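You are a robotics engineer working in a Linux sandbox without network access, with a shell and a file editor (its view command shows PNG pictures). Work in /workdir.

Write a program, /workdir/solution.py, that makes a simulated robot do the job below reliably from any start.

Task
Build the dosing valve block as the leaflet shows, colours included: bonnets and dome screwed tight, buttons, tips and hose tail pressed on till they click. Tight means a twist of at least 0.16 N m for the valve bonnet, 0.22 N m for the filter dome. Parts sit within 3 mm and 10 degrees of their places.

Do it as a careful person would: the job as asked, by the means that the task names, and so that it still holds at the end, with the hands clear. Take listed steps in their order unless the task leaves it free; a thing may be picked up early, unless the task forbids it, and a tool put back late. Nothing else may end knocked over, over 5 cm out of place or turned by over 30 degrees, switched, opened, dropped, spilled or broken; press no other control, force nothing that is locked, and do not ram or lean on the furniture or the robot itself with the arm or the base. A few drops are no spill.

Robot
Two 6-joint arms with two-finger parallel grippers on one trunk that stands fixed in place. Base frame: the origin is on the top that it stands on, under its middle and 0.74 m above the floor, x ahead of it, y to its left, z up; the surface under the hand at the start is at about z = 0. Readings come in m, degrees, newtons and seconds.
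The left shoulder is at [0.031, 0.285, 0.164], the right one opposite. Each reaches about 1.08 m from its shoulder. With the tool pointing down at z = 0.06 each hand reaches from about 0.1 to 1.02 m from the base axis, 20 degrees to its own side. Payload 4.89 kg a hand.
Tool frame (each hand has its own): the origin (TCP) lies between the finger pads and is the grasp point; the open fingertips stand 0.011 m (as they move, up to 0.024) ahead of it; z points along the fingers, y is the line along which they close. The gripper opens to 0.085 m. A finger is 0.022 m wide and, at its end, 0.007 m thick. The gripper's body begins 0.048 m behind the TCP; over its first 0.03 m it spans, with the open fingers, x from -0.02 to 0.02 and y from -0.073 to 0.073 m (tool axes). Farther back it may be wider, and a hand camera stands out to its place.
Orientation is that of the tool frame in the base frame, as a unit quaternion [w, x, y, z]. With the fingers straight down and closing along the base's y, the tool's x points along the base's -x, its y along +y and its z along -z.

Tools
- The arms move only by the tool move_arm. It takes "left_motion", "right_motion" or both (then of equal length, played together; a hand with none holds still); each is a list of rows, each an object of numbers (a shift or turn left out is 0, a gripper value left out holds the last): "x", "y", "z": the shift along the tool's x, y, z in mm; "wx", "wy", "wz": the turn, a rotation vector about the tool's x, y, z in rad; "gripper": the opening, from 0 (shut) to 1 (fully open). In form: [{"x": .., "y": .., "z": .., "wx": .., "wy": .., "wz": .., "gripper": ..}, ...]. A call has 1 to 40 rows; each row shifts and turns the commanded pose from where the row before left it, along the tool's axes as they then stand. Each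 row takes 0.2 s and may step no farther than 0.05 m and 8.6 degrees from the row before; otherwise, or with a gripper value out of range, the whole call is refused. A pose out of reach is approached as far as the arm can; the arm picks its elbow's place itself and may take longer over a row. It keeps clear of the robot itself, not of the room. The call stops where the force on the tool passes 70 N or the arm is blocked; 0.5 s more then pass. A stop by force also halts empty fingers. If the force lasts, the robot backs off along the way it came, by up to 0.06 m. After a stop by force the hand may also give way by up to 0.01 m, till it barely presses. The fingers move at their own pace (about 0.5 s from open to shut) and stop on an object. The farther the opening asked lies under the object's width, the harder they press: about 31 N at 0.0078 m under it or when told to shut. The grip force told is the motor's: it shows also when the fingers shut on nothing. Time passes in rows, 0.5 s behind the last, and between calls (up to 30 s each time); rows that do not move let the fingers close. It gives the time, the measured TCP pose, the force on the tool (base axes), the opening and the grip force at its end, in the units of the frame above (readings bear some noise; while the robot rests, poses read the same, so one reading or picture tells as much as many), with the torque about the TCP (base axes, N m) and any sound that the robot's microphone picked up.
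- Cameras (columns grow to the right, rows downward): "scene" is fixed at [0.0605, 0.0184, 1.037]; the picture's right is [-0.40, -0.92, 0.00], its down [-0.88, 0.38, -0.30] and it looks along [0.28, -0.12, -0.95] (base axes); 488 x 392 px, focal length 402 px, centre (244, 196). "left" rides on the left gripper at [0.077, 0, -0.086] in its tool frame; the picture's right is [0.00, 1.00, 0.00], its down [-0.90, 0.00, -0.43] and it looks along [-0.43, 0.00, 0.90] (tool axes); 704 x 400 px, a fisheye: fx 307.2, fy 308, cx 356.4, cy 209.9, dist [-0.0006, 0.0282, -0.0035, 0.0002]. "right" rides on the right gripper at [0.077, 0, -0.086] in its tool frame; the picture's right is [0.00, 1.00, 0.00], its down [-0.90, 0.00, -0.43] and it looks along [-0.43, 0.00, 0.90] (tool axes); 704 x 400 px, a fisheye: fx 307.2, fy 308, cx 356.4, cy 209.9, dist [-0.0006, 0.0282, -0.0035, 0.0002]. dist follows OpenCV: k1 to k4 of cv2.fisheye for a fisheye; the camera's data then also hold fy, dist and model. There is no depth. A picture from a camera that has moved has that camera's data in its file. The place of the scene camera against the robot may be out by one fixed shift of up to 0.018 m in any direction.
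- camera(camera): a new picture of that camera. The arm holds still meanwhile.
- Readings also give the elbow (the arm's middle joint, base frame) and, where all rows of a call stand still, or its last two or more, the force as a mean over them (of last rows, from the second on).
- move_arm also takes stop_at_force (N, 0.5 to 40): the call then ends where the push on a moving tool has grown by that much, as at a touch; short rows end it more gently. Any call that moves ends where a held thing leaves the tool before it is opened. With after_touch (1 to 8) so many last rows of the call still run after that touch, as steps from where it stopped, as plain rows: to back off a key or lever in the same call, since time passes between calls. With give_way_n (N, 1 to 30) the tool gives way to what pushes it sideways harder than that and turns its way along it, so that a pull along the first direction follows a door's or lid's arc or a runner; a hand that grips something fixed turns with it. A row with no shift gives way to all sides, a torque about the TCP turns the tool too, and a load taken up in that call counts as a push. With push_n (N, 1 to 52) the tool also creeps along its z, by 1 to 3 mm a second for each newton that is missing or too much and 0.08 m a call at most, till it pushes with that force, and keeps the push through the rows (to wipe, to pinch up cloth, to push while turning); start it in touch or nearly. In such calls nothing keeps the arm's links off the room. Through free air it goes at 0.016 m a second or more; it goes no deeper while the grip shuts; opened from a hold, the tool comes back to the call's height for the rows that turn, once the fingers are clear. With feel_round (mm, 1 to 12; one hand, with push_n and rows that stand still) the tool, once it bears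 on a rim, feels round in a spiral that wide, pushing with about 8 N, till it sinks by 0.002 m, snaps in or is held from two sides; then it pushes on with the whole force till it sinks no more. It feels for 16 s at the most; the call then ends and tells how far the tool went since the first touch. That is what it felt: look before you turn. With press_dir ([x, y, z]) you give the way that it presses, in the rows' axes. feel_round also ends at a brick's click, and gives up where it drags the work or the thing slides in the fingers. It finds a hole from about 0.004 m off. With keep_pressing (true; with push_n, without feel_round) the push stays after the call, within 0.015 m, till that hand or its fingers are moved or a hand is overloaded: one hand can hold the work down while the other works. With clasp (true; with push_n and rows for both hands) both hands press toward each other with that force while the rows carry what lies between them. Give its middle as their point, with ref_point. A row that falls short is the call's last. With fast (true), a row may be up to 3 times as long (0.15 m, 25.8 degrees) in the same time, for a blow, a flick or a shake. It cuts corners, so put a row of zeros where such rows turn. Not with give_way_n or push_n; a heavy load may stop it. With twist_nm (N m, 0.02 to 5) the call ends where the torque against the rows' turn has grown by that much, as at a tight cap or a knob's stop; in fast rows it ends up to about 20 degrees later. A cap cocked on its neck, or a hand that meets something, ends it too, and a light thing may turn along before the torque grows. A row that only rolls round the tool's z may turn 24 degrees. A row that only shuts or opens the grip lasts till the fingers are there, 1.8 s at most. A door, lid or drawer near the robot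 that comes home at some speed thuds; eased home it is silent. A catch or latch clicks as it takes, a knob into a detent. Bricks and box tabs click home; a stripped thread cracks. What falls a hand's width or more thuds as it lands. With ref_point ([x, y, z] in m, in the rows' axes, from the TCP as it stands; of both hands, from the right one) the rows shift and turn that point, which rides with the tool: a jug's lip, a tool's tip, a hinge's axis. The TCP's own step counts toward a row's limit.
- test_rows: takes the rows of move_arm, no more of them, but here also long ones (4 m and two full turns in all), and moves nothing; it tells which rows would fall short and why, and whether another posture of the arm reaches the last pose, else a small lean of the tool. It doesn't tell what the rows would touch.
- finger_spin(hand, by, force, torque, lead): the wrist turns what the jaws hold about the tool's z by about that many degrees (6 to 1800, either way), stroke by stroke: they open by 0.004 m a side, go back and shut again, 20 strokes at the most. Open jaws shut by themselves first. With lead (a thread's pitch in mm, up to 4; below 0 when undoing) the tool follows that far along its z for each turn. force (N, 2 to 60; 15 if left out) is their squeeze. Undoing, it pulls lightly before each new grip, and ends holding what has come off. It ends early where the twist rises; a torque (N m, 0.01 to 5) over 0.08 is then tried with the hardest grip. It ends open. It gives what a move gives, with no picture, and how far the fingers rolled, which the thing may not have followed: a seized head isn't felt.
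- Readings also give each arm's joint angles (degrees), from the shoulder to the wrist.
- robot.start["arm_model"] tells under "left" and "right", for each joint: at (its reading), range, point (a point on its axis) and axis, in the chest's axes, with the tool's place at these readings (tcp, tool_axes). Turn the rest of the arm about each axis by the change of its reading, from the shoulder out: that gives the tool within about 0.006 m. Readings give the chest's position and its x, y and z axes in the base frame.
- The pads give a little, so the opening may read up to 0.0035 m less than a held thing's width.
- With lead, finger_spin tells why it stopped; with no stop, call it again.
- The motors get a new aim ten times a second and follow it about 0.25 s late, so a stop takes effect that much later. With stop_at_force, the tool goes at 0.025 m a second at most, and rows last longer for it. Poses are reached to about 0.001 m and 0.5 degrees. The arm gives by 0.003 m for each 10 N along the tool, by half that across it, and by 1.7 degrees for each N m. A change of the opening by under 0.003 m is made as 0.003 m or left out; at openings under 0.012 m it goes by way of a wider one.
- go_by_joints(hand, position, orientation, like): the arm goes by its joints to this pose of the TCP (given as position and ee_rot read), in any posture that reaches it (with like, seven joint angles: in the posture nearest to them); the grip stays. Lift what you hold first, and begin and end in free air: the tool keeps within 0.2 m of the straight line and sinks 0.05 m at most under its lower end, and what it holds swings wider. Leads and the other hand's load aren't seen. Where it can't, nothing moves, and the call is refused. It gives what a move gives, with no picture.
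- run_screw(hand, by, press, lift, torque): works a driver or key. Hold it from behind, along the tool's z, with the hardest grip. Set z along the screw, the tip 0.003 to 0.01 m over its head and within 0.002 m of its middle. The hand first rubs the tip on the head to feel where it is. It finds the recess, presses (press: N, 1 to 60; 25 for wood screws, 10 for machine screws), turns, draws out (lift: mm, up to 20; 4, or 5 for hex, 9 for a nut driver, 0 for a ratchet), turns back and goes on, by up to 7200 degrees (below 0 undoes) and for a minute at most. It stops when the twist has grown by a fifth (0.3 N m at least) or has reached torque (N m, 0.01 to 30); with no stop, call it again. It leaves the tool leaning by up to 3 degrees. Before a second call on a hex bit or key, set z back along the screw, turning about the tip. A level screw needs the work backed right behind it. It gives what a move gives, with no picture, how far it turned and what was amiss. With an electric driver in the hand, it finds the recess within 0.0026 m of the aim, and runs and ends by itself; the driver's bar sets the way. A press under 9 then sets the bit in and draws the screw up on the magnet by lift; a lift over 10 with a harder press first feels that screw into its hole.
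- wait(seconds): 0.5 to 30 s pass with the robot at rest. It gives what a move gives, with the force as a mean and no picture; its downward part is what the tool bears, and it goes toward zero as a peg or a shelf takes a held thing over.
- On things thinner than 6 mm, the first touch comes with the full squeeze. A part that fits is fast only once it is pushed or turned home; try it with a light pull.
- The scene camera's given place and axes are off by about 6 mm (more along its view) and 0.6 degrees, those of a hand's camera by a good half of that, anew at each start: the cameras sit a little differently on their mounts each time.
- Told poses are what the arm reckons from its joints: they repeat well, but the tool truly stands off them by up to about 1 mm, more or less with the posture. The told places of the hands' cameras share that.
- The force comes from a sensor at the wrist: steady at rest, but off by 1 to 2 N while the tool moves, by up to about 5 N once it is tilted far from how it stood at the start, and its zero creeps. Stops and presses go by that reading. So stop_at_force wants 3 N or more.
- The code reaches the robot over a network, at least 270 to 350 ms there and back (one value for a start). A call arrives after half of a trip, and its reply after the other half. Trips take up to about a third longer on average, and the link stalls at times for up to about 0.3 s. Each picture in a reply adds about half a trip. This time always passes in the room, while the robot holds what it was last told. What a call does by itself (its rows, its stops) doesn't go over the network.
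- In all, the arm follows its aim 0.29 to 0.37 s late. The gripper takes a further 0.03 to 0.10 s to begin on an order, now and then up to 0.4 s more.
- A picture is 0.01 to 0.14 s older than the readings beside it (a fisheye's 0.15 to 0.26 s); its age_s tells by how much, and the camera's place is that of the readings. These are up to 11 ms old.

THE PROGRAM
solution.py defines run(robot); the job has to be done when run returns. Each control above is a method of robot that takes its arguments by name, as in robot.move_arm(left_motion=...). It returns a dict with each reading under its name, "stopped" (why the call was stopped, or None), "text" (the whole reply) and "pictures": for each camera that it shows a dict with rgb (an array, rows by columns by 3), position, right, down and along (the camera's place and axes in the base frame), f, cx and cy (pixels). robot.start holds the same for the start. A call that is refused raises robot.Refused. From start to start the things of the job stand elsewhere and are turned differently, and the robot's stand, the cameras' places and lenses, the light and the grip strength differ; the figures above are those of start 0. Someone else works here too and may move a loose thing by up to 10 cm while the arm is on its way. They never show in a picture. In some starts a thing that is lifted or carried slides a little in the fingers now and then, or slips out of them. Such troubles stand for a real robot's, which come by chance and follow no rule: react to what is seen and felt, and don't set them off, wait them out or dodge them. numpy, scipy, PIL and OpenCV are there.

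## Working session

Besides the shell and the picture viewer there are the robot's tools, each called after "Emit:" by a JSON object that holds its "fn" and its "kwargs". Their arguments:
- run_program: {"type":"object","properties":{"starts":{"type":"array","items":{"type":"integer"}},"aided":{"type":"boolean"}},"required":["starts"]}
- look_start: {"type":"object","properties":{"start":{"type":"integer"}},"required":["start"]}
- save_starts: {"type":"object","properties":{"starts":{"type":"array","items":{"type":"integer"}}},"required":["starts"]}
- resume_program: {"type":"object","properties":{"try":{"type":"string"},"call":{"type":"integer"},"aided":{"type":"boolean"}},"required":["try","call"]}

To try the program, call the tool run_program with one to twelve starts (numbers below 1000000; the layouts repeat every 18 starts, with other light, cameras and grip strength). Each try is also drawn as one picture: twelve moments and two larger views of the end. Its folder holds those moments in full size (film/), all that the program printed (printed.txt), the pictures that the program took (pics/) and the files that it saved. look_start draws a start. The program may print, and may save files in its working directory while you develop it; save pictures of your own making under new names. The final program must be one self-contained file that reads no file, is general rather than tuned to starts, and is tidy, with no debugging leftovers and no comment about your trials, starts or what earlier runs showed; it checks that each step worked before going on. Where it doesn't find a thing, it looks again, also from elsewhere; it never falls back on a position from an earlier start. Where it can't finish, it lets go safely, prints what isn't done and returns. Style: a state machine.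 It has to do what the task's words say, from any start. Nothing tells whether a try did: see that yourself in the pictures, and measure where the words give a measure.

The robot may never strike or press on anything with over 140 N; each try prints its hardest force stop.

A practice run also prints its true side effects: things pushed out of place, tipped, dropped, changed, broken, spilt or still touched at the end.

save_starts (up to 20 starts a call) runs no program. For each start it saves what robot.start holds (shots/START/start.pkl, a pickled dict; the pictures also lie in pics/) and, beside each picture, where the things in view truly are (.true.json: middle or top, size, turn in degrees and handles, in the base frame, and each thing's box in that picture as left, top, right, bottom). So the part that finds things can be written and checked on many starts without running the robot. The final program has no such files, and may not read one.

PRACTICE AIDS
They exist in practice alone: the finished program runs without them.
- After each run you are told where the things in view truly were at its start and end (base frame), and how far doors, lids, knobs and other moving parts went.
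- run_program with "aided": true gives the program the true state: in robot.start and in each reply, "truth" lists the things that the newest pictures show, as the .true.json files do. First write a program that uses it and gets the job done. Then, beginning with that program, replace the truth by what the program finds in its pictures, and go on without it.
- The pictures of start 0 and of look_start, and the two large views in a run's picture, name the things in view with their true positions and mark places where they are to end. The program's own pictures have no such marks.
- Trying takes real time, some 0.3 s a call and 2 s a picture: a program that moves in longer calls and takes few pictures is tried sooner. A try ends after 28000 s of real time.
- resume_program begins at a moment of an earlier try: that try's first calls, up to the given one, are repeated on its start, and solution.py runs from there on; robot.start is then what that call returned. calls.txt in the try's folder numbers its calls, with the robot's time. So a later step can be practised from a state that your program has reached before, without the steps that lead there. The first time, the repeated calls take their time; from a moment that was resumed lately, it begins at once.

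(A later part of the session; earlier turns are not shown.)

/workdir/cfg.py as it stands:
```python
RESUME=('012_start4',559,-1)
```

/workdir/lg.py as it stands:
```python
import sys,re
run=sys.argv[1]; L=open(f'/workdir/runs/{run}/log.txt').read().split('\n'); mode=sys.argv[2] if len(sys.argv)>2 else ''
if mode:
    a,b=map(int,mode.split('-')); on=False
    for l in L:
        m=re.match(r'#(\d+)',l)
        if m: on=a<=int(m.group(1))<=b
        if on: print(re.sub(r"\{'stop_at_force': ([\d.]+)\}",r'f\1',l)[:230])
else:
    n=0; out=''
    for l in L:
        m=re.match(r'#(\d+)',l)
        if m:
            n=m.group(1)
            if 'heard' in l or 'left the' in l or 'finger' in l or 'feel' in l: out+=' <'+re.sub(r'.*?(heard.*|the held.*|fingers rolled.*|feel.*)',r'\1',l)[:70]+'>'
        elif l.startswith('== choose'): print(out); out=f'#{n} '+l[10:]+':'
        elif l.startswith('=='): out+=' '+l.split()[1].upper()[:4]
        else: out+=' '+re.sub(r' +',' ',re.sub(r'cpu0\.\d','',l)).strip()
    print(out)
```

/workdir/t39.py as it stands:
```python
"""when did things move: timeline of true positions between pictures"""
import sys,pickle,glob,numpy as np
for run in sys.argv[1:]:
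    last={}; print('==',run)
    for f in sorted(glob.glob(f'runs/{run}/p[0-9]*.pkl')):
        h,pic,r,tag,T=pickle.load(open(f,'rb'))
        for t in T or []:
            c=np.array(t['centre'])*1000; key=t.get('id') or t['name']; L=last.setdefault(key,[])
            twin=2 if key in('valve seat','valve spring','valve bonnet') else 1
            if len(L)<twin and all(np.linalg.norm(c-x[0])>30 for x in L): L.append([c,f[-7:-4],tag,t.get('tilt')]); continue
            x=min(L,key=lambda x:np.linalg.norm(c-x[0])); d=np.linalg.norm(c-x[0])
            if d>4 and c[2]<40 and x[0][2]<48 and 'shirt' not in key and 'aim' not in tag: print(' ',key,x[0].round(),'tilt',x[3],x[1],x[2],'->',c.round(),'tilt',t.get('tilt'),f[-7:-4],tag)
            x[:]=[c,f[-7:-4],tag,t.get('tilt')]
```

```bash
cd /workdir; sed -i "s/ and 'aim' not in tag:/ and not ('aim' in tag and c[2]>33) and not ('aim' in x[2] and x[0][2]>33):/" t39.py; python t39.py 012_start{4,5,6,7,8,10,11,12,14,15,16} 009_start{2,3,9} | cut -c1-170 | grep -v purple; python lg.py 012_start7 470-500 | grep -A4 '== pick' | cut -c1-150;  python lg.py 012_start14 480-540 | grep -A4 '== pick' | cut -c1-150;python lg.py 012_start11 600-660 | grep -A4 '== pick' | cut -c1-150
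```

```text
== 012_start4
  white nozzle [426. 229.  27.] tilt 0 041 6 approach -> [449. 314.  20.] tilt 93 042 6 aim
== 012_start5
  valve bonnet [472. 247.  29.] tilt 90 066 10 approach -> [462. 242.  29.] tilt 90 067 10 search
  white nozzle [419. 206.  27.] tilt 0 078 10 approach -> [439. 192.  20.] tilt 93 079 10 aim
== 012_start6
== 012_start7
== 012_start8
== 012_start10
  valve bonnet [402. 276.  29.] tilt 90 024 0 aim -> [420. 261.  29.] tilt 90 025 0 check
== 012_start11
  valve bonnet [381. 147.  29.] tilt 90 023 0 approach -> [384. 171.  29.] tilt 90 024 0 aim
  valve bonnet [ 365. -395.   35.] tilt 0 061 8 check -> [ 432. -407.   35.] tilt 0 062 9 approach
  valve bonnet [354. 185.  35.] tilt 180 071 9 inspect -> [368. 192.  35.] tilt 180 072 9 inspect
== 012_start12
== 012_start14
== 012_start15
  blue valve button [275. 205.  17.] tilt 0 069 11 approach -> [270. 206.  17.] tilt 0 070 11 search
== 012_start16
== 009_start2
== 009_start3
  valve bonnet [398. 166.  29.] tilt 90 024 0 aim -> [376. 157.  29.] tilt 90 025 0 check
  red valve button [ 275. -395.   17.] tilt 0 092 11 check -> [ 342. -407.   17.] tilt 0 093 12 approach
== 009_start9
  valve bonnet [406. 156.  29.] tilt 90 024 0 aim -> [431. 158.  29.] tilt 90 025 0 check
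== pick purple tip (right) 
#471 2677/1246s move_a r [ 131.1 -119.5   33.4] F [0.1 2.1 0.2] Tz -0.02 g 41.6/0 f4.5  head pan, tilt: [-2.5, 63.6]
#472 2680/1248s move_a r [ 131.3 -119.    35.8] F [-0.2  1.5  7.1] Tz -0.02 g 10.9/36   head pan, tilt: [-2.5, 63.6]
#473 2683/1250s move_a r [ 131.3 -118.9   35.8] F [0.1 2.3 0.2] Tz -0.03 g 42.4/0   head pan, tilt: [-2.5, 63.6]
#474 2686/1252s move_a r [ 131.1 -119.9   77.9] F [ 0.4  2.2 -0.1] Tz -0.05 g 42.4/0   head pan, tilt: [-2.5, 63.6]
--
== pick purple tip (right) {'setback': 1}
#488 2739/1285s move_a r [ 131.9 -120.8   33.2] F [0.  2.3 0. ] Tz -0.02 g 41.9/0 f4.5  head pan, tilt: [-2.5, 63.6]
#489 2742/1287s move_a r [ 131.8 -120.9   34.4] F [0.1 1.3 4.3] Tz -0.02 g 21.1/35   head pan, tilt: [-2.5, 63.6]
#490 2746/1289s move_a r [ 131.7 -120.8   34.4] F [ 0.2  2.3 -0.1] Tz -0.02 g 41.9/0   head pan, tilt: [-2.5, 63.6]
#491 2748/1291s move_a r [ 131.8 -120.4   78.7] F [-0.2  2.3 -0.1] Tz -0.03 g 41.9/0   head pan, tilt: [-2.5, 63.6]
== pick purple tip (right) 
#498 2673/1261s move_a r [ 188.3 -263.9   35.3] F [-0.1 -0.4 -0.3] Tz 0.00 g 42.3/0 f4.5  
#499 2676/1263s move_a r [ 189.5 -262.5   38.4] F [0.1 2.9 8.6] Tz -0.01 g 0.0/28   
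#500 2679/1265s move_a r [ 189.5 -262.4   38.6] F [-0.6 -0.7 -1.2] Tz 0.00 g 42.0/0   
#501 2682/1267s move_a r [ 188.3 -264.3   81. ] F [-0.3  0.  -1.1] Tz 0.05 g 42.0/0   
--
== pick purple tip (right) {'setback': 1}
#515 2737/1299s move_a r [ 188.2 -263.2   35.9] F [ 0.1  0.  -0.4] Tz 0.03 g 42.0/0 f4.5  
#516 2739/1301s move_a r [ 189.2 -262.2   38. ] F [-0.1  1.5  5.4] Tz 0.03 g 0.0/28   
#517 2742/1303s move_a r [ 189.4 -262.1   38.2] F [ 0.   0.  -0.5] Tz 0.03 g 42.0/0   
#518 2745/1304s move_a r [ 188.3 -263.4   81. ] F [-0.2  0.  -1.1] Tz 0.03 g 42.0/0   
== pick purple tip (right) {'setback': 1}
#610 3279/1572s move_a r [ 185.5 -220.    35.2] F [-0.4 -0.5 -0.4] Tz -0.02 g 42.1/0 f4.5  
#611 3282/1574s move_a r [ 185.9 -220.1   35.9] F [ 0.7 -1.   2. ] Tz -0.01 g 10.5/40   
#612 3284/1576s move_a r [ 184.9 -219.7   35.1] F [-0.8 -0.6 -0.7] Tz 0.00 g 42.1/0   
#613 3287/1578s move_a r [ 184.9 -220.5   80. ] F [-0.8 -0.6 -1.1] Tz -0.04 g 42.1/0   
--
== pick purple tip (right) {'setback': 2}
#628 3346/1619s move_a r [ 184.3 -219.3   35.3] F [-0.7 -0.1 -0.4] Tz 0.01 g 42.1/0 f4.5  
#629 3348/1621s move_a r [ 184.3 -219.3   35.3] F [-0.5 -0.2 -0.1] Tz 0.02 g 0.0/24   
#630 3350/1622s move_a r [ 184.3 -219.3   35.4] F [-0.8 -0.3 -0.4] Tz 0.02 g 42.1/0   
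#631 3352/1624s move_a r [ 183.7 -219.7   79.9] F [-0.6 -0.3 -1.3] Tz -0.02 g 42.1/0   
--
== pick purple tip (right) {'setback': 3}
#646 3413/1664s move_a r [ 152.3 -231.2   27.9] F [ 0.3 -0.7 -0.4] Tz 0.01 g 25.1/0 f4.5  
#647 3416/1665s move_a r [ 152.3 -231.1   27.9] F [ 0.  -0.6  0.1] Tz 0.01 g 13.5/40   
#648 3419/1667s move_a r [ 151.4 -230.7   72.1] F [ 0.6 -0.7 -1.2] Tz -0.03 g 13.5/39   
== carry purple tip (right) {'setback': 3}
```

```bash
cd /workdir; python sm.py 012_start{11,12,14,15,16} | cut -c1-2400
```

```text
===== 012_start11
#114 filter (left) : INSP examine [174.4 -165.9 10.3] l90.2 h-180 s1.08 snug 0.62 n3 cpu3.9 PLAN right [164.4 -165.9 28.2] h0 t0.0 open 32 > [217.2 -160.5 37.1] h-30 t0.2 STAGED cpu4.5 APPR follow [174.3 -165.7 10.3] l90.2 h-180 s1.20 d[-0.1 0.2 -0.] snug 0.67 PICK CARR AIM in_hand filter d[-0.4 0 -0.1] turn[0 0.1 0.1] s0.85 snug 0.68 SET_ INSP examine [225.3 -165.6 19.5] l90.1 h150 s1.04 snug 0.61 n3 cpu3.4 PLAN right [208.9 -156.1 36.2] h-30 t-30.0 open 32 > [437.6 -17.3 96.1] h-45 t60.1 APPR follow [225.2 -165.4 19.5] l90.1 h150 s1.05 d[-0.2 0.2 0.] snug 0.67 PICK CARR AIM in_hand filter d[0.3 -0.1 0.1] turn[0 0.1 -0.] s0.26 snug 0.56 block_now [425.78 -95.4   43.11] 0.01 snug 0.35 cpu0.0 INSE CHEC at [0 -0.2 -0.2] lean 0.4 s1.07 snug 0.70
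#278 bonnet (middle) : PLAN right [365.3 -396.2 62.5] h0 t0.0 open 51 > [425.9 -95.6 106.5] h0 t-0.0 APPR follow [364.5 -396. 35.1] l0.0 h7 s-0.06 d[-0.8 0.2 -0.] snug 0.02 INSP examine None CHOO INSP examine [382.6 171. 28.9] l90.2 h175 s0.78 snug 0.37 n3 cpu3.0 PLAN left [357. 173.4 42.1] h-5 t-30.0 open 51 > [369.2 184.3 60.8] h0 t60.2 STAGED APPR follow [380.9 171. 28.8] l90.2 h174 s0.63 d[-1.7 0 -0.1] snug 0.52 PICK CARR AIM in_hand bonnet d[0.4 -0.1 0.2] turn[0 0.7 0.] s0.00 snug 0.39 SET_ INSP examine [354.8 184.3 35.1] l180.0 h-55 s1.24 snug 0.52 n2 cpu2.1 PLAN NO PLAN SHOV INSP examine [368.5 191.9 35.1] l180.0 h-100 s1.27 snug 0.51 n2 cpu2.0 PLAN NO PLAN SHOV INSP examine [367.8 193.7 35.1] l180.0 h-66 s1.26 snug 0.48 n2 PLAN left [361.3 193.7 37.] h0 t-25.0 open 51 > [367.5 195.3 35.3] h30 t65.0 STAGED APPR follow [368.4 193.4 35.] l180.0 h-22 s1.14 d[0.6 -0.3 -0.1] snug 0.52 PICK CARR AIM in_hand bonnet d[-0.8 0 0.1] turn[-0.1 -0.3 0.] s0.59 snug 0.46 SET_ INSP examine [366.1 193.9 28.9] l89.9 h-150 s1.15 snug 0.41 n3 cpu3.0 PLAN left [343.1 180.6 37.7] h-150 t55.0 open 51 > [353.5 188.7 61.7] h-150 t-34.9 STAGED APPR follow [366.2 193.8 28.8] l89.9 h-149 s1.07 d[0.1 -0.1 -0.1] snug 0.56 PICK CARR AIM in_hand bonnet d[-0.5 0 1.5] turn[0.1 -0.3 -0.] s1.08 snug 0.65 SET_ INSP examine [345.6 184.1 35.2] l0.0 h47 s1.17 snug 0.55 n2 cpu2.0 PLAN left [345.6 184.1 62.6] h-60 t0.0 open 51 > [425.9 -95.6 106.5] h0 t0.0 APPR follow [345.4 184.2 35.1] l0.0 h52 s1.22 d[-0.3 0 -0.] snug 0.57 PICK CARR AIM in_hand bonnet d[-0.2 -0.1 0.2] turn[0.2 -0.3 -0.] s1.10 snug 0.59 INSE SCRE CHEC at [0.1 0.3 0.9] lean 0.5 s0.95 snug 0.48
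#579 purple tip (right) : INSP examine [185.5 -219.6 8.] l71.2 h-41 s1.21 snug 0.61 n3 cpu3.6 PLAN NO PLAN SHOV INSP examine [183.1 -221.9 7.4] l89.2 h-48 s1.28 snug 0.58 n3 cpu3.7 PLAN right [185.4 -219.8 34.9] h42 t10.0 open 42 > [227.5 -173.9 43.4] h30 t10.0 STAGED APPR follow [183. -222.3 7.4] l89.2 h-49 s1.24 d[-0.1 -0.4 -0.] snug 0.62 PICK INSP examine [182.1 -221.1 7.] l89.3 h-49 s1.21 snug 0.58 n3 cpu3.5 PLAN right [184.5 -219. 34.9] h41 t10.0 open 42 > [227.5 -173.9 43.7] h30 t10.0 STAGED APPR follow [181.8 -221. 7.] l89.3 h-49 s1.33 d[-0.3 0.1 -0.] snug 0.67 PICK INSP examine [154.5 -235.8 7.4] l89.8 h-63 s1.08 snug 0.61 n3 cpu4.7 PLAN right [152. -231. 27.5] h-63 t-25.0 open 25 > [222.1 -170.8 35.9] h-60 t-24.8 STAGED APPR follow [154.3 -235.7 7.4] l89.8 h-63 s1.29 d[-0.2 0.1 -0.] snug 0.69 PICK CARR AIM in_hand tip d[0 0 0.] turn[0 0.2 0.] s0.47 snug 0.50 SET_ INSP examine [224.7 -175.3 16.1] l90.0 h-60 s1.21 snug 0.57 n3 cpu3.6 PLAN right [230.6 -185.6 34.8] h-60 t45.0 open 25 > [354.7 -180.9 85.] h-15 t-45.0 APPR follow [224.7 -175.1 16.1] l90.0 h-60 s1.01 d[0 0.2 -0.] snug 0.58 PICK CARR AIM in_hand tip d[-0.3 0 0.] turn[0 0 -0.] s0.92 snug 0.48 INSE PRES CHEC at [0 0.2 5.1] lean 0.3 s1.04 snug 0.47 CHEC at [0.2 0 5.] lean 2.4 s0.82 snug 0.35 PRES CHEC at [0.2 0.6 5.6] lean 2.2 s0.80 snug 0.29 PRES CHEC at [0.2 0.3 6.7] lean 2.6 s0.69 snug 0.29 PLAN right [373.6 -185.4 95.1] h30 t0.0 open 25 > [372.5 -185.7 95.] h0 t-2.4 APPR follow [374.6 -185.7 73.3] l2.6 h8 s1.19 d[1.1 -0.3 0.] snug 0.41 PICK CARR AIM in_hand tip d[0 0 -0.] turn[-0.1 0.2 0.] s0.67 snug 0.26 INSE CHEC at [0.3 -0.5 0.] lean 3.0 s1.20 snug 0.41
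===== 012_start12
#74 seat (middle) : PLAN right [201.3 -313.7 40.1] h-150 t-12.0 open 34 > [420.3 -95.9 86.6] h0 t-12.0 APPR follow [200.8 -314. 15.7] l0.0 h-166 s1.33 d[3.2 2. -0.] snug 0.76 PLAN right [204.6 -311.8 40.1] h-150 t-12.0 open 34 > [420.3 -95.9 86.6] h0 t-12.0 APPR follow [200.7 -314. 15.7] l0.0 h-145 s1.34 d[-0.1 0 -0.] snug 0.75 PICK CARR AIM in_hand seat d[-0.4 -0.1 -0.] turn[0 0.2 0.] s0.80 snug 0.39 INSE CHEC at [0 -0.3 -0.5] lean 1.4 s1.14 snug 0.59
#397 hose tail (left) : INSP examine [255.5 -36.1 30.9] l0.0 h-91 s1.14 snug 0.39 n2 cpu2.9 PLAN right [255.5 -36.1 59.] h0 t0.0 open 24 > [370.6 -6.2 87.8] h0 t0.0 APPR follow [255.5 -35.8 30.9] l0.0 h-62 s1.37 d[0 0.3 0.] snug 0.45 PICK CARR AIM in_hand hose tail d[-0.8 -0.3 -0.2] turn[-0.2 0.4 0.] s0.98 snug 0.29 INSE <feel_r> PRES CHEC at [0 0.2 0.9] lean 1.1 s1.15 snug 0.53
#446 purple tip (right) : INSP examine [208.8 -282.8 15.7] l92.0 h166 s1.35 snug 0.53 n3 cpu3.9 PLAN right [214. -284.1 36.] h-14 t25.0 open 25 > [277.6 -302. 35.4] h-60 t27.0 STAGED cpu3.3 APPR follow [208.9 -282.4 15.7] l92.0 h166 s1.05 d[0.1 0.4 0.] snug 0.56 PICK CARR AIM in_hand tip d[-0.3 -0.2 -0.1] turn[0 0 0.] s0.99 snug 0.43 SET_ INSP examine [275.2 -297.5 15.4] l89.5 h123 s1.26 snug 0.34 n3 cpu4.0 PLAN right [268.6 -287.3 32.4] h123 t55.0 open 25 > [355.2 -186.3 85.] h0 t-34.5 APPR follow [276.2 -298.3 15.4] l89.5 h121 s1.15 d[1. -0.8 0.] snug 0.52 PICK CARR AIM in_hand tip d[0 -0.2 0.] turn[0 -0.1 -0.] s0.94 snug 0.32 INSE <feel_r> PRES CHEC at [0 0.7 -1.3] lean 0.7 s1.29 snug 0.45
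===== 012_start14
#195 spring (right) : INSP examine [368. 125.8 19.4] l0.0 h-64 s1.32 snug 0.48 n2 cpu3.4 PLAN left [368. 125.8 41.5] h-30 t0.0 open 26 > [424.4 -184.3 120.3] h0 t-0.0 APPR follow [367.6 126.5 19.4] l0.0 h-66 s1.45 d[-0.4 0.7 -0.] snug 0.50 PICK INSP examine CHOO SEAR survey steel spring [412.8 203.8 19.4] l0.0 h106 s1.18 CHOO PLAN left [412.8 203.8 41.5] h60 t0.0 open 26 > [424.4 -184.3 120.3] h0 t-0.0 APPR follow [413.4 203.8 19.4] l0.0 h118 s0.93 d[0.6 0 -0.] snug 0.43 PICK CARR AIM in_hand spring d[-0.7 0 -0.1] turn[0 0 0.] s1.19 snug 0.53 INSE CHEC at [0 -0.1 1.1] lean 0.7 s0.66 snug 0.53
#243 dome (left) : INSP examine [434.5 255.4 37.2] l0.0 h157 s1.21 snug 0.54 n2 PLAN left [434.5 255.4 62.7] h0 t0.0 open 51 > [425. -4.5 109.7] h0 t0.0 APPR follow [434.4 255.5 37.1] l0.0 h-173 s0.00 d[-0.1 0.1 -0.] snug 0.62 PICK CARR AIM in_hand dome d[-1.1 0 -0.] turn[0.1 0 0.] s0.56 snug 0.55 INSE SCRE CHEC at [0 0.1 5.2] lean 0.2 s0.46 snug 0.30 CHEC at [-0.1 0.3 0.5] lean 0.3 s0.59 snug 0.46
#484 purple tip (right) : INSP examine [182.4 -266.4 7.5] l89.9 h-66 s1.26 snug 0.57 n3 cpu3.1 PLAN right [188. -263.8 35.8] h24 t20.0 open 42 > [227.1 -289. 44.2] h60 t20.0 STAGED APPR follow [182.5 -266.5 7.5] l89.9 h-65 s1.19 d[0.1 -0.1 0.] snug 0.76 PICK INSP examine [182.6 -265.5 7.] l91.2 h-71 s1.29 snug 0.55 n3 cpu3.6 PLAN right [188.4 -263.5 35.8] h19 t20.0 open 42 > [227.1 -289. 44.8] h60 t20.0 STAGED APPR follow [182.5 -265.7 7.] l91.2 h-73 s1.21 d[-0.1 -0.1 0.] snug 0.69 PICK INSP examine [178. -265. 7.3] l90.5 h-77 s1.26 snug 0.58 n3 cpu3.4 PLAN NO PLAN SHOV INSP examine [170.9 -262.6 7.] l90.5 h-77 s1.28 snug 0.63 n3 cpu4.8 PLAN right [168.3 -251.2 27.5] h-77 t-20.0 open 20 > [218.1 -164. 36.3] h-60 t-20.5 STAGED cpu2.5 APPR follow [170.7 -262.5 7.1] l90.5 h-77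 s1.48 d[-0.2 0.1 0.] snug 0.69 PICK CARR AIM in_hand tip d[-1.3 0.1 -0.2] turn[0 0.3 0.1] s0.47 snug 0.52 SET_ INSP examine [224.2 -174.3 16.3] l89.7 h-61 s1.30 snug 0.59 n3 cpu3.5 PLAN right [232. -188.3 30.2] h-61 t65.0 open 25 > [358.2 -184.4 89.2] h0 t-24.7 APPR follow [224.3 -174.5 16.3] l89.7 h-61 s1.25 d[0.1 -0.1 0.] snug 0.64 PICK CARR AIM in_hand tip d[-0.2 0.2 -0.] turn[0 -0.1 -0.] s0.90 snug 0.48 INSE PRES CHEC at [0 0.2 -1.2] lean 0.7 s1.28 snug 0.47
===== 012_start15
#331 blue button (middle) : PLAN left [274.4 204.7 37.9] h0 t0.0 open 38 > [424.7 -95.2 139.4] h0 t-0.0 APPR follow [274.9 204.6 17.7] l0.0 h91 s1.29 d[0.5 -0.1 -0.] snug 0.73 PICK <the held thing left the tool > CARR LOST SEAR survey blue button [270.4 205.6 16.8] l0.0 h-176 s1.30 CHOO PLAN left [270.4 205.6 36.9] h0 t0.0 open 38 > [424.7 -95.2 139.4] h0 t0.0 APPR follow [270.3 205.8 16.8] l0.0 h-140 s1.28 d[0 0.2 0.] snug 0.69 PICK CARR AIM in_hand button d[-0.5 0 -0.3] turn[0 -0.2 -0.] s1.07 snug 0.63 INSE CHEC at [0 -0.1 0.3] lean 0.8 s1.15 snug 0.58
#426 hose tail (left) : INSP examine [255.2 -34.9 33.9] l0.0 h-143 s1.30 snug 0.39 n2 cpu2.8 PLAN right [255.2 -34.9 62.] h0 t0.0 open 24 > [372.5 -5.4 88.4] h0 t0.0 APPR follow [255. -35.2 33.9] l0.0 h-112 s1.35 d[-0.2 -0.3 -0.] snug 0.39 PICK CARR <the held thing left the tool > LOST SEAR survey brass hose tail [255.1 -35.3 33.1] l0.0 h151 s1.09 CHOO PLAN right [255.1 -35.3 61.2] h15 t0.0 open 24 > [372.5 -5.4 88.4] h0 t0.0 APPR follow [255.2 -35.3 33.1] l0.0 h166 s1.42 d[0.1 0 -0.] snug 0.41 PICK CARR AIM in_hand hose tail d[-0.2 0.2 -0.1] turn[0.1 0.5 0.] s1.26 snug 0.40 INSE PRES CHEC at [0 0.2 0.9] lean 1.5 s1.12 snug 0.42
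#492 purple tip (right) : INSP examine [296.9 -334.1 16.] l89.5 h51 s0.93 snug 0.43 n3 cpu5.4 PLAN right [304.4 -324.9 35.] h51 t45.0 open 25 > [354.7 -180.9 85.3] h-15 t-44.5 APPR follow [297.9 -332.6 16.] l89.5 h54 s0.00 d[0.9 1.5 -0.] snug 0.08 INSP examine CHOO SEAR survey purple tip [343.9 -268.6 16.1] l90.8 h50 s1.24 CHOO INSP examine [343.7 -268.4 16.2] l89.8 h50 s1.48 snug 0.62 n3 cpu4.5 PLAN right [343.3 -268.9 36.8] h50 t0.0 open 25 > [314.4 -296.1 36.6] h30 t0.2 STAGED APPR follow [343.6 -268.5 16.2] l89.8 h51 s1.46 d[-0.1 -0.1 -0.] snug 0.68 PICK CARR AIM in_hand tip d[-0.5 0 -0.1] turn[0 0.1 0.] s0.88 snug 0.58 SET_ INSP examine [314.8 -295.5 16.1] l89.7 h30 s1.45 snug 0.62 n3 cpu4.2 PLAN right [326.1 -289. 36.2] h30 t35.0 open 25 > [353.6 -180.6 86.5] h-15 t-54.7 APPR follow [315. -295.3 16.1] l89.7 h30 s1.20 d[0.2 0.2 0.] snug 0.68 PICK CARR AIM in_hand tip d[-0.1 0 -0.] turn[0 0 -0.] s1.02 snug 0.61 INSE PRES CHEC at [0 -0.2 4.1] lean 2.2 s1.00 snug 0.46 CHEC at [0.3 -0.3 3.8] lean 3.4 s1.10 snug 0.46 PRES CHEC at [0.3 -0.4 3.9] lean 3.2 s1.07 snug 0.42 PRES CHEC at [0.4 -0.4 3.7] lean 3.8 s1.09 snug 0.43 PLAN right [374.1 -186. 92.4] h15 t0.0 open 25 > [373. -185.6 95.2] h0 t-1.9 APPR follow [374.5 -186.2 70.5] l3.8 h-45 s1.49 d[0.4 -0.2 0.] snug 0.45 PICK CARR AIM in_hand tip d[0.1 0 0.] turn[0 0.2 0.] s0.71 snug 0.35 INSE CHEC at [-0.1 0.4 -1.] lean 0.7 s1.29 snug 0.45
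===== 012_start16
#427 yellow tip (middle) : PLAN right [254.5 44.8 47.4] h0 t0.0 open 25 > [372.5 -95. 95.5] h0 t-0.0 APPR follow [255.1 45. 25.5] l0.0 h-18 s1.58 d[0.5 0.2 0.] snug 0.46 PICK CARR <the held thing left the tool > LOST SEAR survey yellow tip [356.7 -76.2 58.6] l0.0 h-12 s1.37 CHOO PLAN right [356.7 -76.2 80.5] h-30 t0.0 open 25 > [372.5 -95. 95.5] h0 t-0.0 APPR follow [356.3 -75.5 58.6] l0.0 h-28 s1.60 d[-0.4 0.7 0.] snug 0.47 PICK CARR AIM in_hand tip d[-0.2 0.1 -0.] turn[0 0.1 -0.] s1.07 snug 0.42 INSE CHEC at [0 0.2 0.1] lean 1.0 s1.44 snug 0.56
```

```bash
cd /workdir && : > cfg.py && wc -l src/*.py && cat devsol.py && cat src/a_geometry.py src/b_robot.py
```

```text
  132 src/a_geometry.py
  216 src/b_robot.py
  146 src/c_camera.py
  144 src/d_shapes.py
   51 src/e_parts.py
  266 src/f_block.py
  203 src/g_finding.py
   74 src/h_steps.py
  279 src/i_planning.py
  464 src/j_job.py
 1975 total
import sys,glob,traceback,io; sys.path.insert(0,'/workdir')
from dev import *
exec(compile(''.join(open(f).read() for f in sorted(glob.glob('/workdir/src/*.py'))),'SRC','exec'))
STOP=99; RESUME=None; AFTER=None; BEFORE=None
exec(open('/workdir/snap.py').read())
exec(open('/workdir/cfg.py').read())
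def T(t): return 'None' if not t else '%s %s %s l%.1f h%.0f s%.2f'%(t.shape.paint,t.shape.name,np.round(t.centre,1),t.lean,heading_of(t.axis),t.score)
def P(p): return '%s h%.0f t%.1f'%(np.round(p.p,1),p.heading,p.tilt)
def spy(cls,name,fmt):
    f=getattr(cls,name)
    def g(s,*a,**k):
        t0=time.process_time(); r=f(s,*a,**k); log('   ',name,fmt(s,a,r),'cpu%.1f'%(time.process_time()-t0)); return r
    setattr(cls,name,g)
spy(Finder,'examine',lambda s,a,r:T(r)+(' snug %.2f n%d'%(s.snugness(r),len(s.views)) if r else ''))
spy(Finder,'follow',lambda s,a,r:T(r)+' d%s snug %.2f'%(np.round(r.centre-a[0].centre,1),s.snugness(r)))
spy(Finder,'in_hand',lambda s,a,r:'%s d%s turn%s s%.2f snug %.2f'%(r.shape.name,np.round((r.centre-a[0].centre)@a[1],1),np.round(np.degrees(np.cross(a[0].axis,r.axis))@a[1],1),r.score,s.snugness(r)))
def ip(s,a,r):
    if not r: return str(a[0])+' None'
    return '%s %s lean %.1f s%.2f snug %.2f'%(a[0],np.round(r.centre-a[0].thing(s.bench.block,a[0].home).centre,1),r.lean,r.score,s.snugness(r))
spy(Finder,'in_place',ip)
spy(Finder,'block_now',lambda s,a,r:'%s %.2f snug %.2f'%(np.round(r.origin,2),r.heading,s.snugness(Landmarks(GASKET,r.origin,r.R[:,0]))))
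spy(Finder,'survey',lambda s,a,r:''.join('\n      '+T(t) for t in r))
def run(robot):
    R=Rec(robot); trail=[]
    if RESUME:
        job,n,calls=restore(*RESUME[:2],R,*RESUME[2:]); state=getattr(job,n); R.calls=calls; log('resumed',RESUME,n)
    else: job=Job(R); state=job.survey
    try:
        if BEFORE: state=BEFORE(job,R) or state
        while state and len(job.done)<STOP:
            n=state.__name__; st=str(job.step) if job.to_do else 'end'; R.tag=f'{len(job.done)} {n}'; log('==',n,st,dict(job.tries) or '')
            pickle.dump(dict(calls=R.calls,state=n,progress=len(job.done),bench=job.bench and (job.bench.block.origin,job.bench.block.heading,job.bench.leaflet.origin,job.bench.leaflet.heading),cams={a.name:a.camera.__dict__ for a in job.arms},
                loose=[(SHAPES.index(t.shape),t.centre,t.axis,t.score) for t in job.loose],part=job.part and (SHAPES.index(job.part.shape),job.part.centre,job.part.axis,job.part.score),
                held=job.grasp and (SHAPES.index(job.grasp.held.shape),job.grasp.held.centre,job.grasp.held.axis,1.),pic=R.n,job=freeze(job)),open('states.pk','ab'))
            sb=job.tries['setback']; t0=time.process_time(); state=state()
            if n=='plan': g=job.grasp; log('    ',*((g.arm.name,P(g.pose),'open %.0f'%g.opening,'>',P(g.goal),'STAGED' if g.staged else '') if g else ('NO PLAN',)),'cpu%.1f'%(time.process_time()-t0))
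            if job.tries['setback']>sb or n in('search','shove'): trail.append(f'{len(job.done)}:{n}')
        if AFTER: AFTER(job,R)
    except Exception:
        log(traceback.format_exc()); print(traceback.format_exc()[-500:])
    print('done',len(job.done),'t%.0f cpu%.0f'%(R.last['time_s'],time.process_time()),' '.join(trail[:14]))
"""Builds the dosing valve block of the leaflet with a two-armed robot.

Lengths are in millimetres and angles in degrees unless a name says otherwise.
The hand cameras are calibrated on the block and on the fingers, every part is
found by matching its turned outline to the pictures, and a state machine
(class Job) picks, checks, fits and fastens the parts in the leaflet's order.
"""
import heapq
import re
from collections import Counter
from dataclasses import dataclass, replace
from functools import lru_cache
from itertools import islice, product

import cv2
import numpy as np
from scipy import ndimage

UP = np.array([0.0, 0.0, 1.0])


# ---------------------------------------------------------------- geometry

def unit(v):
    v = np.asarray(v, float)
    return v / (np.linalg.norm(v, axis=-1, keepdims=True) + 1e-12)


def rotation(vector_deg):
    return cv2.Rodrigues(np.radians(np.asarray(vector_deg, float)))[0]


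def rotation_vector(matrix):
    return np.degrees(cv2.Rodrigues(matrix)[0].ravel())


def about_z(angle):
    c, s = np.cos(np.radians(angle)), np.sin(np.radians(angle))
    return np.array([[c, -s, 0], [s, c, 0], [0, 0, 1]])


def about_y(angle):
    c, s = np.cos(np.radians(angle)), np.sin(np.radians(angle))
    return np.array([[c, 0, s], [0, 1, 0], [-s, 0, c]])


def level(heading):
    """The horizontal unit vector with this heading."""
    return about_z(heading)[:, 0]


def heading_of(v):
    return float(np.degrees(np.arctan2(v[1], v[0])))


def wrap(angle):
    return (angle + 180) % 360 - 180


def angle_between(a, b):
    return float(np.degrees(np.arccos(np.clip(unit(a) @ unit(b), -1, 1))))


def from_quaternion(q):
    w, x, y, z = unit(q)
    skew = np.array([[0, -z, y], [z, 0, -x], [-y, x, 0]])
    return np.eye(3) + 2 * w * skew + 2 * skew @ skew


@dataclass(frozen=True)
class Pose:
    """A tool pose whose closing axis is level.

    At heading 0 and tilt 0 the fingers point down and the camera looks ahead;
    a positive tilt raises the camera and leans the hand toward its heading.
    """
    p: np.ndarray
    heading: float = 0.0
    tilt: float = 0.0

    @property
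    def R(self):
        return about_z(self.heading) @ np.diag([-1.0, 1.0, -1.0]) @ about_y(self.tilt)

    def shifted(self, shift):
        return replace(self, p=self.p + shift)

    def at_height(self, z):
        return replace(self, p=np.array([self.p[0], self.p[1], z]))

    def turn_to(self, other):
        return float(np.hypot(other.heading - self.heading, other.tilt - self.tilt))

    def toward(self, other, share):
        return Pose(self.p + share * (other.p - self.p),
                    self.heading + share * (other.heading - self.heading),
                    self.tilt + share * (other.tilt - self.tilt))


@dataclass
class Box:
    centre: np.ndarray
    R: np.ndarray
    half: np.ndarray

    def distance(self, points):
        over = np.abs((points - self.centre) @ self.R) - self.half
        return np.linalg.norm(np.maximum(over, 0), axis=-1) + np.minimum(over.max(axis=-1), 0)


@dataclass
class Post:
    """An upright cylinder that reaches down to the table."""
    top: np.ndarray
    radius: float

    def distance(self, points):
        d = points - self.top
        return corner_distance(np.hypot(d[..., 0], d[..., 1]) - self.radius, d[..., 2])


def corner_distance(a, b):
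    """The distance from a corner, given those from its two faces; negative inside."""
    return np.hypot(np.maximum(a, 0), np.maximum(b, 0)) + np.minimum(np.maximum(a, b), 0)


def ray_hits_box(origin, rays, low, high):
    """Which of the segments origin .. origin + ray cross an axis-parallel box."""
    rays = np.where(np.abs(rays) < 1e-9, 1e-9, rays)
    a, b = (np.asarray(low) - origin) / rays, (np.asarray(high) - origin) / rays
    enter, leave = np.minimum(a, b).max(axis=-1), np.maximum(a, b).min(axis=-1)
    return (enter < np.minimum(leave, 1)) & (leave > 0)


# ---------------------------------------------------------------- the robot

FULL_GAP = 85.0
SHOULDER = np.array([60.0, -420.0, 164.0])      # the right one; the left is its mirror image
UPPER_ARM, FOREARM, SIDESTEP, WRIST, HAND = 425.0, 392.0, 133.5, 100.0, 242.0
ROW_STEP, ROW_TURN = 45.0, 7.8
THREAD_LEAD = 1.5
GIVE = 0.07             # how far the hand slips outward for each newton that it pushes down with


def fingertip(gap):
    """How far the fingertips stand ahead of the TCP at this opening."""
    return float(np.sqrt(57.0 ** 2 - (gap / 2 - 5.8) ** 2) - 32.9)


def arm_balls(side, pose):
    """Balls (x, y, z, radius) that cover an arm from wrist to shoulder; None if it can't get to this tool pose."""
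    mirror = np.array([1.0, -side, 1.0])
    x, _, z = pose.R.T * mirror
    cuff = pose.p * mirror - HAND * z
    offset = cuff - SHOULDER
    span = np.hypot(offset[0], offset[1])
    if span < SIDESTEP + 35:
        return None
    pan = heading_of(offset) - np.degrees(np.arcsin(SIDESTEP / span))
    out, across = level(pan), level(pan + 90)
    link = unit(np.cross(z, across))
    knuckle = cuff - WRIST * link
    ahead, rise = (knuckle - SHOULDER) @ out, knuckle[2] - SHOULDER[2]
    bend = np.arccos(np.clip((ahead ** 2 + rise ** 2 - UPPER_ARM ** 2 - FOREARM ** 2)
                             / (2 * UPPER_ARM * FOREARM), -1, 1))
    lift = np.arctan2(rise, ahead) + np.arctan2(FOREARM * np.sin(bend), UPPER_ARM + FOREARM * np.cos(bend))
    flex = 90 + np.degrees(bend - lift + np.arctan2(link[2], link @ out))
    roll = pan + side * pose.heading
    roll += wrap(np.degrees(np.arctan2(-x @ np.cross(z, link), -x @ link)) - roll)
    if not (18 < np.degrees(bend) < 158.5 and -55 < flex < 262 and abs(roll) < 168
            and abs(z @ across) < 0.94 and -56 < pan < 75):
        return None
    elbow = SHOULDER + UPPER_ARM * (np.cos(lift) * out + np.sin(lift) * UP)
    joint = knuckle - 127 * across
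    limbs = [(cuff + 15 * link, knuckle - 15 * link, 50, 4), (knuckle, joint - 15 * across, 50, 4),
             (joint, elbow, 50, 8), (elbow + 138 * across, SHOULDER + 138 * across, 62, 10),
             (SHOULDER + 92 * across, SHOULDER, 62, 3)]
    return np.vstack([np.column_stack([np.linspace(a, b, n) * mirror, np.full(n, r)])
                      for a, b, r, n in limbs])


def lattice(xs, ys, zs, radius):
    grid = np.stack(np.meshgrid(xs, ys, zs, [radius]), axis=-1)
    return grid.reshape(-1, 4).astype(float)


HAND_BODY = np.vstack([
    lattice([-12, 0, 12], [-18, 0, 18], [-57], 9),
    lattice([-10, 10], [-56, -36, -12, 12, 36, 56], [-68, -86], 13),
    lattice([0], [0], [-112, -135], 42),
    lattice([0], [0], [-160, -185, -210, -242], 45),
    lattice([-46], [-18, 0, 18], [-102, -120], 14),
    lattice([52, 70], [0], [-102], 14),
    lattice([77, 90], [-7, 7], [-92, -106], 12)])


@lru_cache(maxsize=200)
def finger_balls(gap):
    """Balls that cover both fingers, in the tool frame."""
    g, t = gap / 2, fingertip(gap)
    one = np.vstack([
        lattice([-11, 11], [g, g + 7], [t], 0),
        lattice([-9, -4.5, 0, 4.5, 9], [g + 2, g + 5.5], [t - 2], 2),
        lattice([-8, -3, 3, 8], [g + 3, g + 11], t - np.array([7, 12, 18, 24, 30]), 3.2),
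        lattice([-8, 0, 8], [g + 8, g + 21], [t - 38, t - 47], 7),
        lattice([-8, 8], [0.6 * g + 36], [t - 62], 10)])
    return np.vstack([one, one * [1, -1, 1, 1]])


def carried(balls, pose):
    """Tool-frame balls in the base frame."""
    return np.column_stack([balls[:, :3] @ pose.R.T + pose.p, balls[:, 3]])


def gap_between(balls, others):
    return float((np.linalg.norm(balls[:, None, :3] - others[:, :3], axis=-1) - balls[:, 3:] - others[:, 3]).min())


def eased(start, end, step=ROW_STEP):
    """Poses from start to end, close enough for one row each and slowing toward the end."""
    rows = max(np.linalg.norm(end.p - start.p) / step, start.turn_to(end) / ROW_TURN)
    if rows < 1e-4:
        return []
    n = int(np.ceil(rows))
    return [start.toward(end, k / n) for k in [*range(1, n), n - 0.4, n - 0.1, n]]


def opening(gap):
    return {"gripper": float(np.clip(gap / FULL_GAP, 0, 1))}


class Arm:
    """Moves one arm, and keeps track of the pose that its motors aim at."""

    def __init__(self, robot, name):
        self.robot, self.name = robot, name
        self.side = 1 if name == "left" else -1
        self.rest = Pose(np.array([480.0, 500 * self.side, 360]), 25 * self.side)
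        self.clicks = 0
        self.barred = []        # poses that the robot says it can't reach
        self.read(robot.start)
        self.camera = Camera(robot.start["pictures"][name], self.told_p, self.R)
        self.adopt()

    def read(self, reply):
        def value(key):
            return np.array(reply[f"{self.name}_{key}"], float)
        self.told_p, self.R = 1000 * value("position"), from_quaternion(value("ee_rot"))
        self.gap, self.pan = 1000 * float(value("finger_gap")), float(value("joint angles")[0])
        self.stopped, self.text = reply.get("stopped") or "", reply.get("text", "")
        self.clicks += any(sound in self.text.partition("heard")[2] for sound in ("snap", "click"))

    @property
    def p(self):
        return self.told_p + self.camera.offset

    @property
    def parked(self):
        return bool(np.linalg.norm(self.pose.p - self.rest.p) < 20)

    def adopt(self):
        """Takes the measured pose as the aim, after the robot has steered by itself."""
        self.aim_p, self.aim_R = self.p, self.R
        heading = wrap(heading_of(self.R[:, 1]) - 90 + self.side * self.pan) - self.side * self.pan
        lean = -self.R[:, 2]
        self.pose = Pose(self.p, heading, float(np.degrees(np.arctan2(lean @ level(heading), lean[2]))))

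    def rows_to(self, poses):
        rows, p, R = [], self.aim_p, self.aim_R
        for pose in poses:
            values = [*R.T @ (pose.p - p), *np.radians(rotation_vector(R.T @ pose.R))]
            rows.append(dict(zip(("x", "y", "z", "wx", "wy", "wz"), map(float, values))))
            p, R = pose.p, pose.R
        return rows

    def reaches(self, *stops):
        """Asks the robot whether it can go through the given poses, and bars those that it can't."""
        poses = [a.toward(b, share) for a, b in zip((self.pose, *stops), stops)
                 for share in np.linspace(0, 1, 2 + int(a.turn_to(b) / 45))[1:]][:40]
        try:
            text = self.robot.test_rows(**{f"{self.name}_motion": self.rows_to(poses)})["text"]
        except self.robot.Refused:
            return True
        short = re.findall(r"\d+", text.partition("fall short:")[2].partition("(")[0])
        self.barred += [poses[int(row) - 1] for row in short]
        return not short

    def bars(self, pose):
        return any(np.linalg.norm(bar.p - pose.p) + 2 * bar.turn_to(pose) < 18 for bar in self.barred)

    def play(self, rows, **options):
        self.read(self.robot.move_arm(**{f"{self.name}_motion": rows}, **options))

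    def move(self, *stops, gap=None, step=ROW_STEP, **options):
        """Goes through the given poses; tells whether it got to the last one."""
        poses = [pose for a, b in zip((self.pose, *stops), stops) for pose in eased(a, b, step)]
        poses = poses or [self.pose]
        if angle_between(self.aim_R[:, 1], self.pose.R[:, 1]) > 0.7:
            poses.insert(0, self.pose)
        for first in range(0, len(poses), 40):
            rows = self.rows_to(poses[first:first + 40])
            if gap is not None:
                rows[0].update(opening(gap))
            self.pose = poses[first:first + 40][-1]
            self.aim_p, self.aim_R = self.pose.p, self.pose.R
            self.play(rows, **options)
            miss, twist = self.p - self.aim_p, rotation_vector(self.aim_R.T @ self.R)
            if self.stopped or np.linalg.norm(miss) > 8 or np.linalg.norm(twist) > 4:
                self.adopt()
                return False
        self.aim_p = self.aim_p + miss * (0.9 if np.linalg.norm(miss) > 1.2 else 0.5)
        self.aim_R = self.aim_R @ rotation(twist * (0.9 if np.linalg.norm(twist) > 0.7 else 0.4))
        return True

    def feel(self, *stops, force=4.5, step=4.5):
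        """Goes through the given poses until the push has grown by this force; tells whether it never did."""
        return self.move(*stops, step=step, stop_at_force=force)

    def rise(self, by):
        return self.move(self.pose.shifted(by * UP), step=15)

    def bear_down(self, force, rows, **options):
        if abs(self.pose.tilt) > 5:
            options["press_dir"] = [float(c) for c in self.R.T @ -UP]
        self.play(rows, push_n=force, **options)
        self.adopt()

    def push(self, force, wiggle=0.0):
        """Pushes straight down in spite of the arm's give, and circles meanwhile if a radius is given."""
        give = GIVE * force * level(-self.side * self.pan)
        radii = [0, 0, 0, 0.5, *[1] * 12, 0.5, 0, 0] if wiggle else [0] * 8
        path = [wiggle * radius * level(45 * k) - give * min(1, (k + 1) / 3) for k, radius in enumerate(radii)]
        self.bear_down(force, [dict(zip("xyz", map(float, self.R.T @ step))) for step in np.diff([0 * UP, *path], axis=0)])

    def feel_round(self):
        self.bear_down(9, [{}] * 8, feel_round=3)

    def spin(self, by, torque):
        lead = THREAD_LEAD if by > 0 else -THREAD_LEAD
        self.read(self.robot.finger_spin(hand=self.name, by=by, force=25, torque=torque, lead=lead))
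        self.adopt()

    def grip(self, gap):
        self.play([opening(gap), {}])

    def look(self):
        picture = self.robot.camera(camera=self.name)["pictures"][self.name]
        return View(self.camera, picture, self.told_p, self.gap)
```

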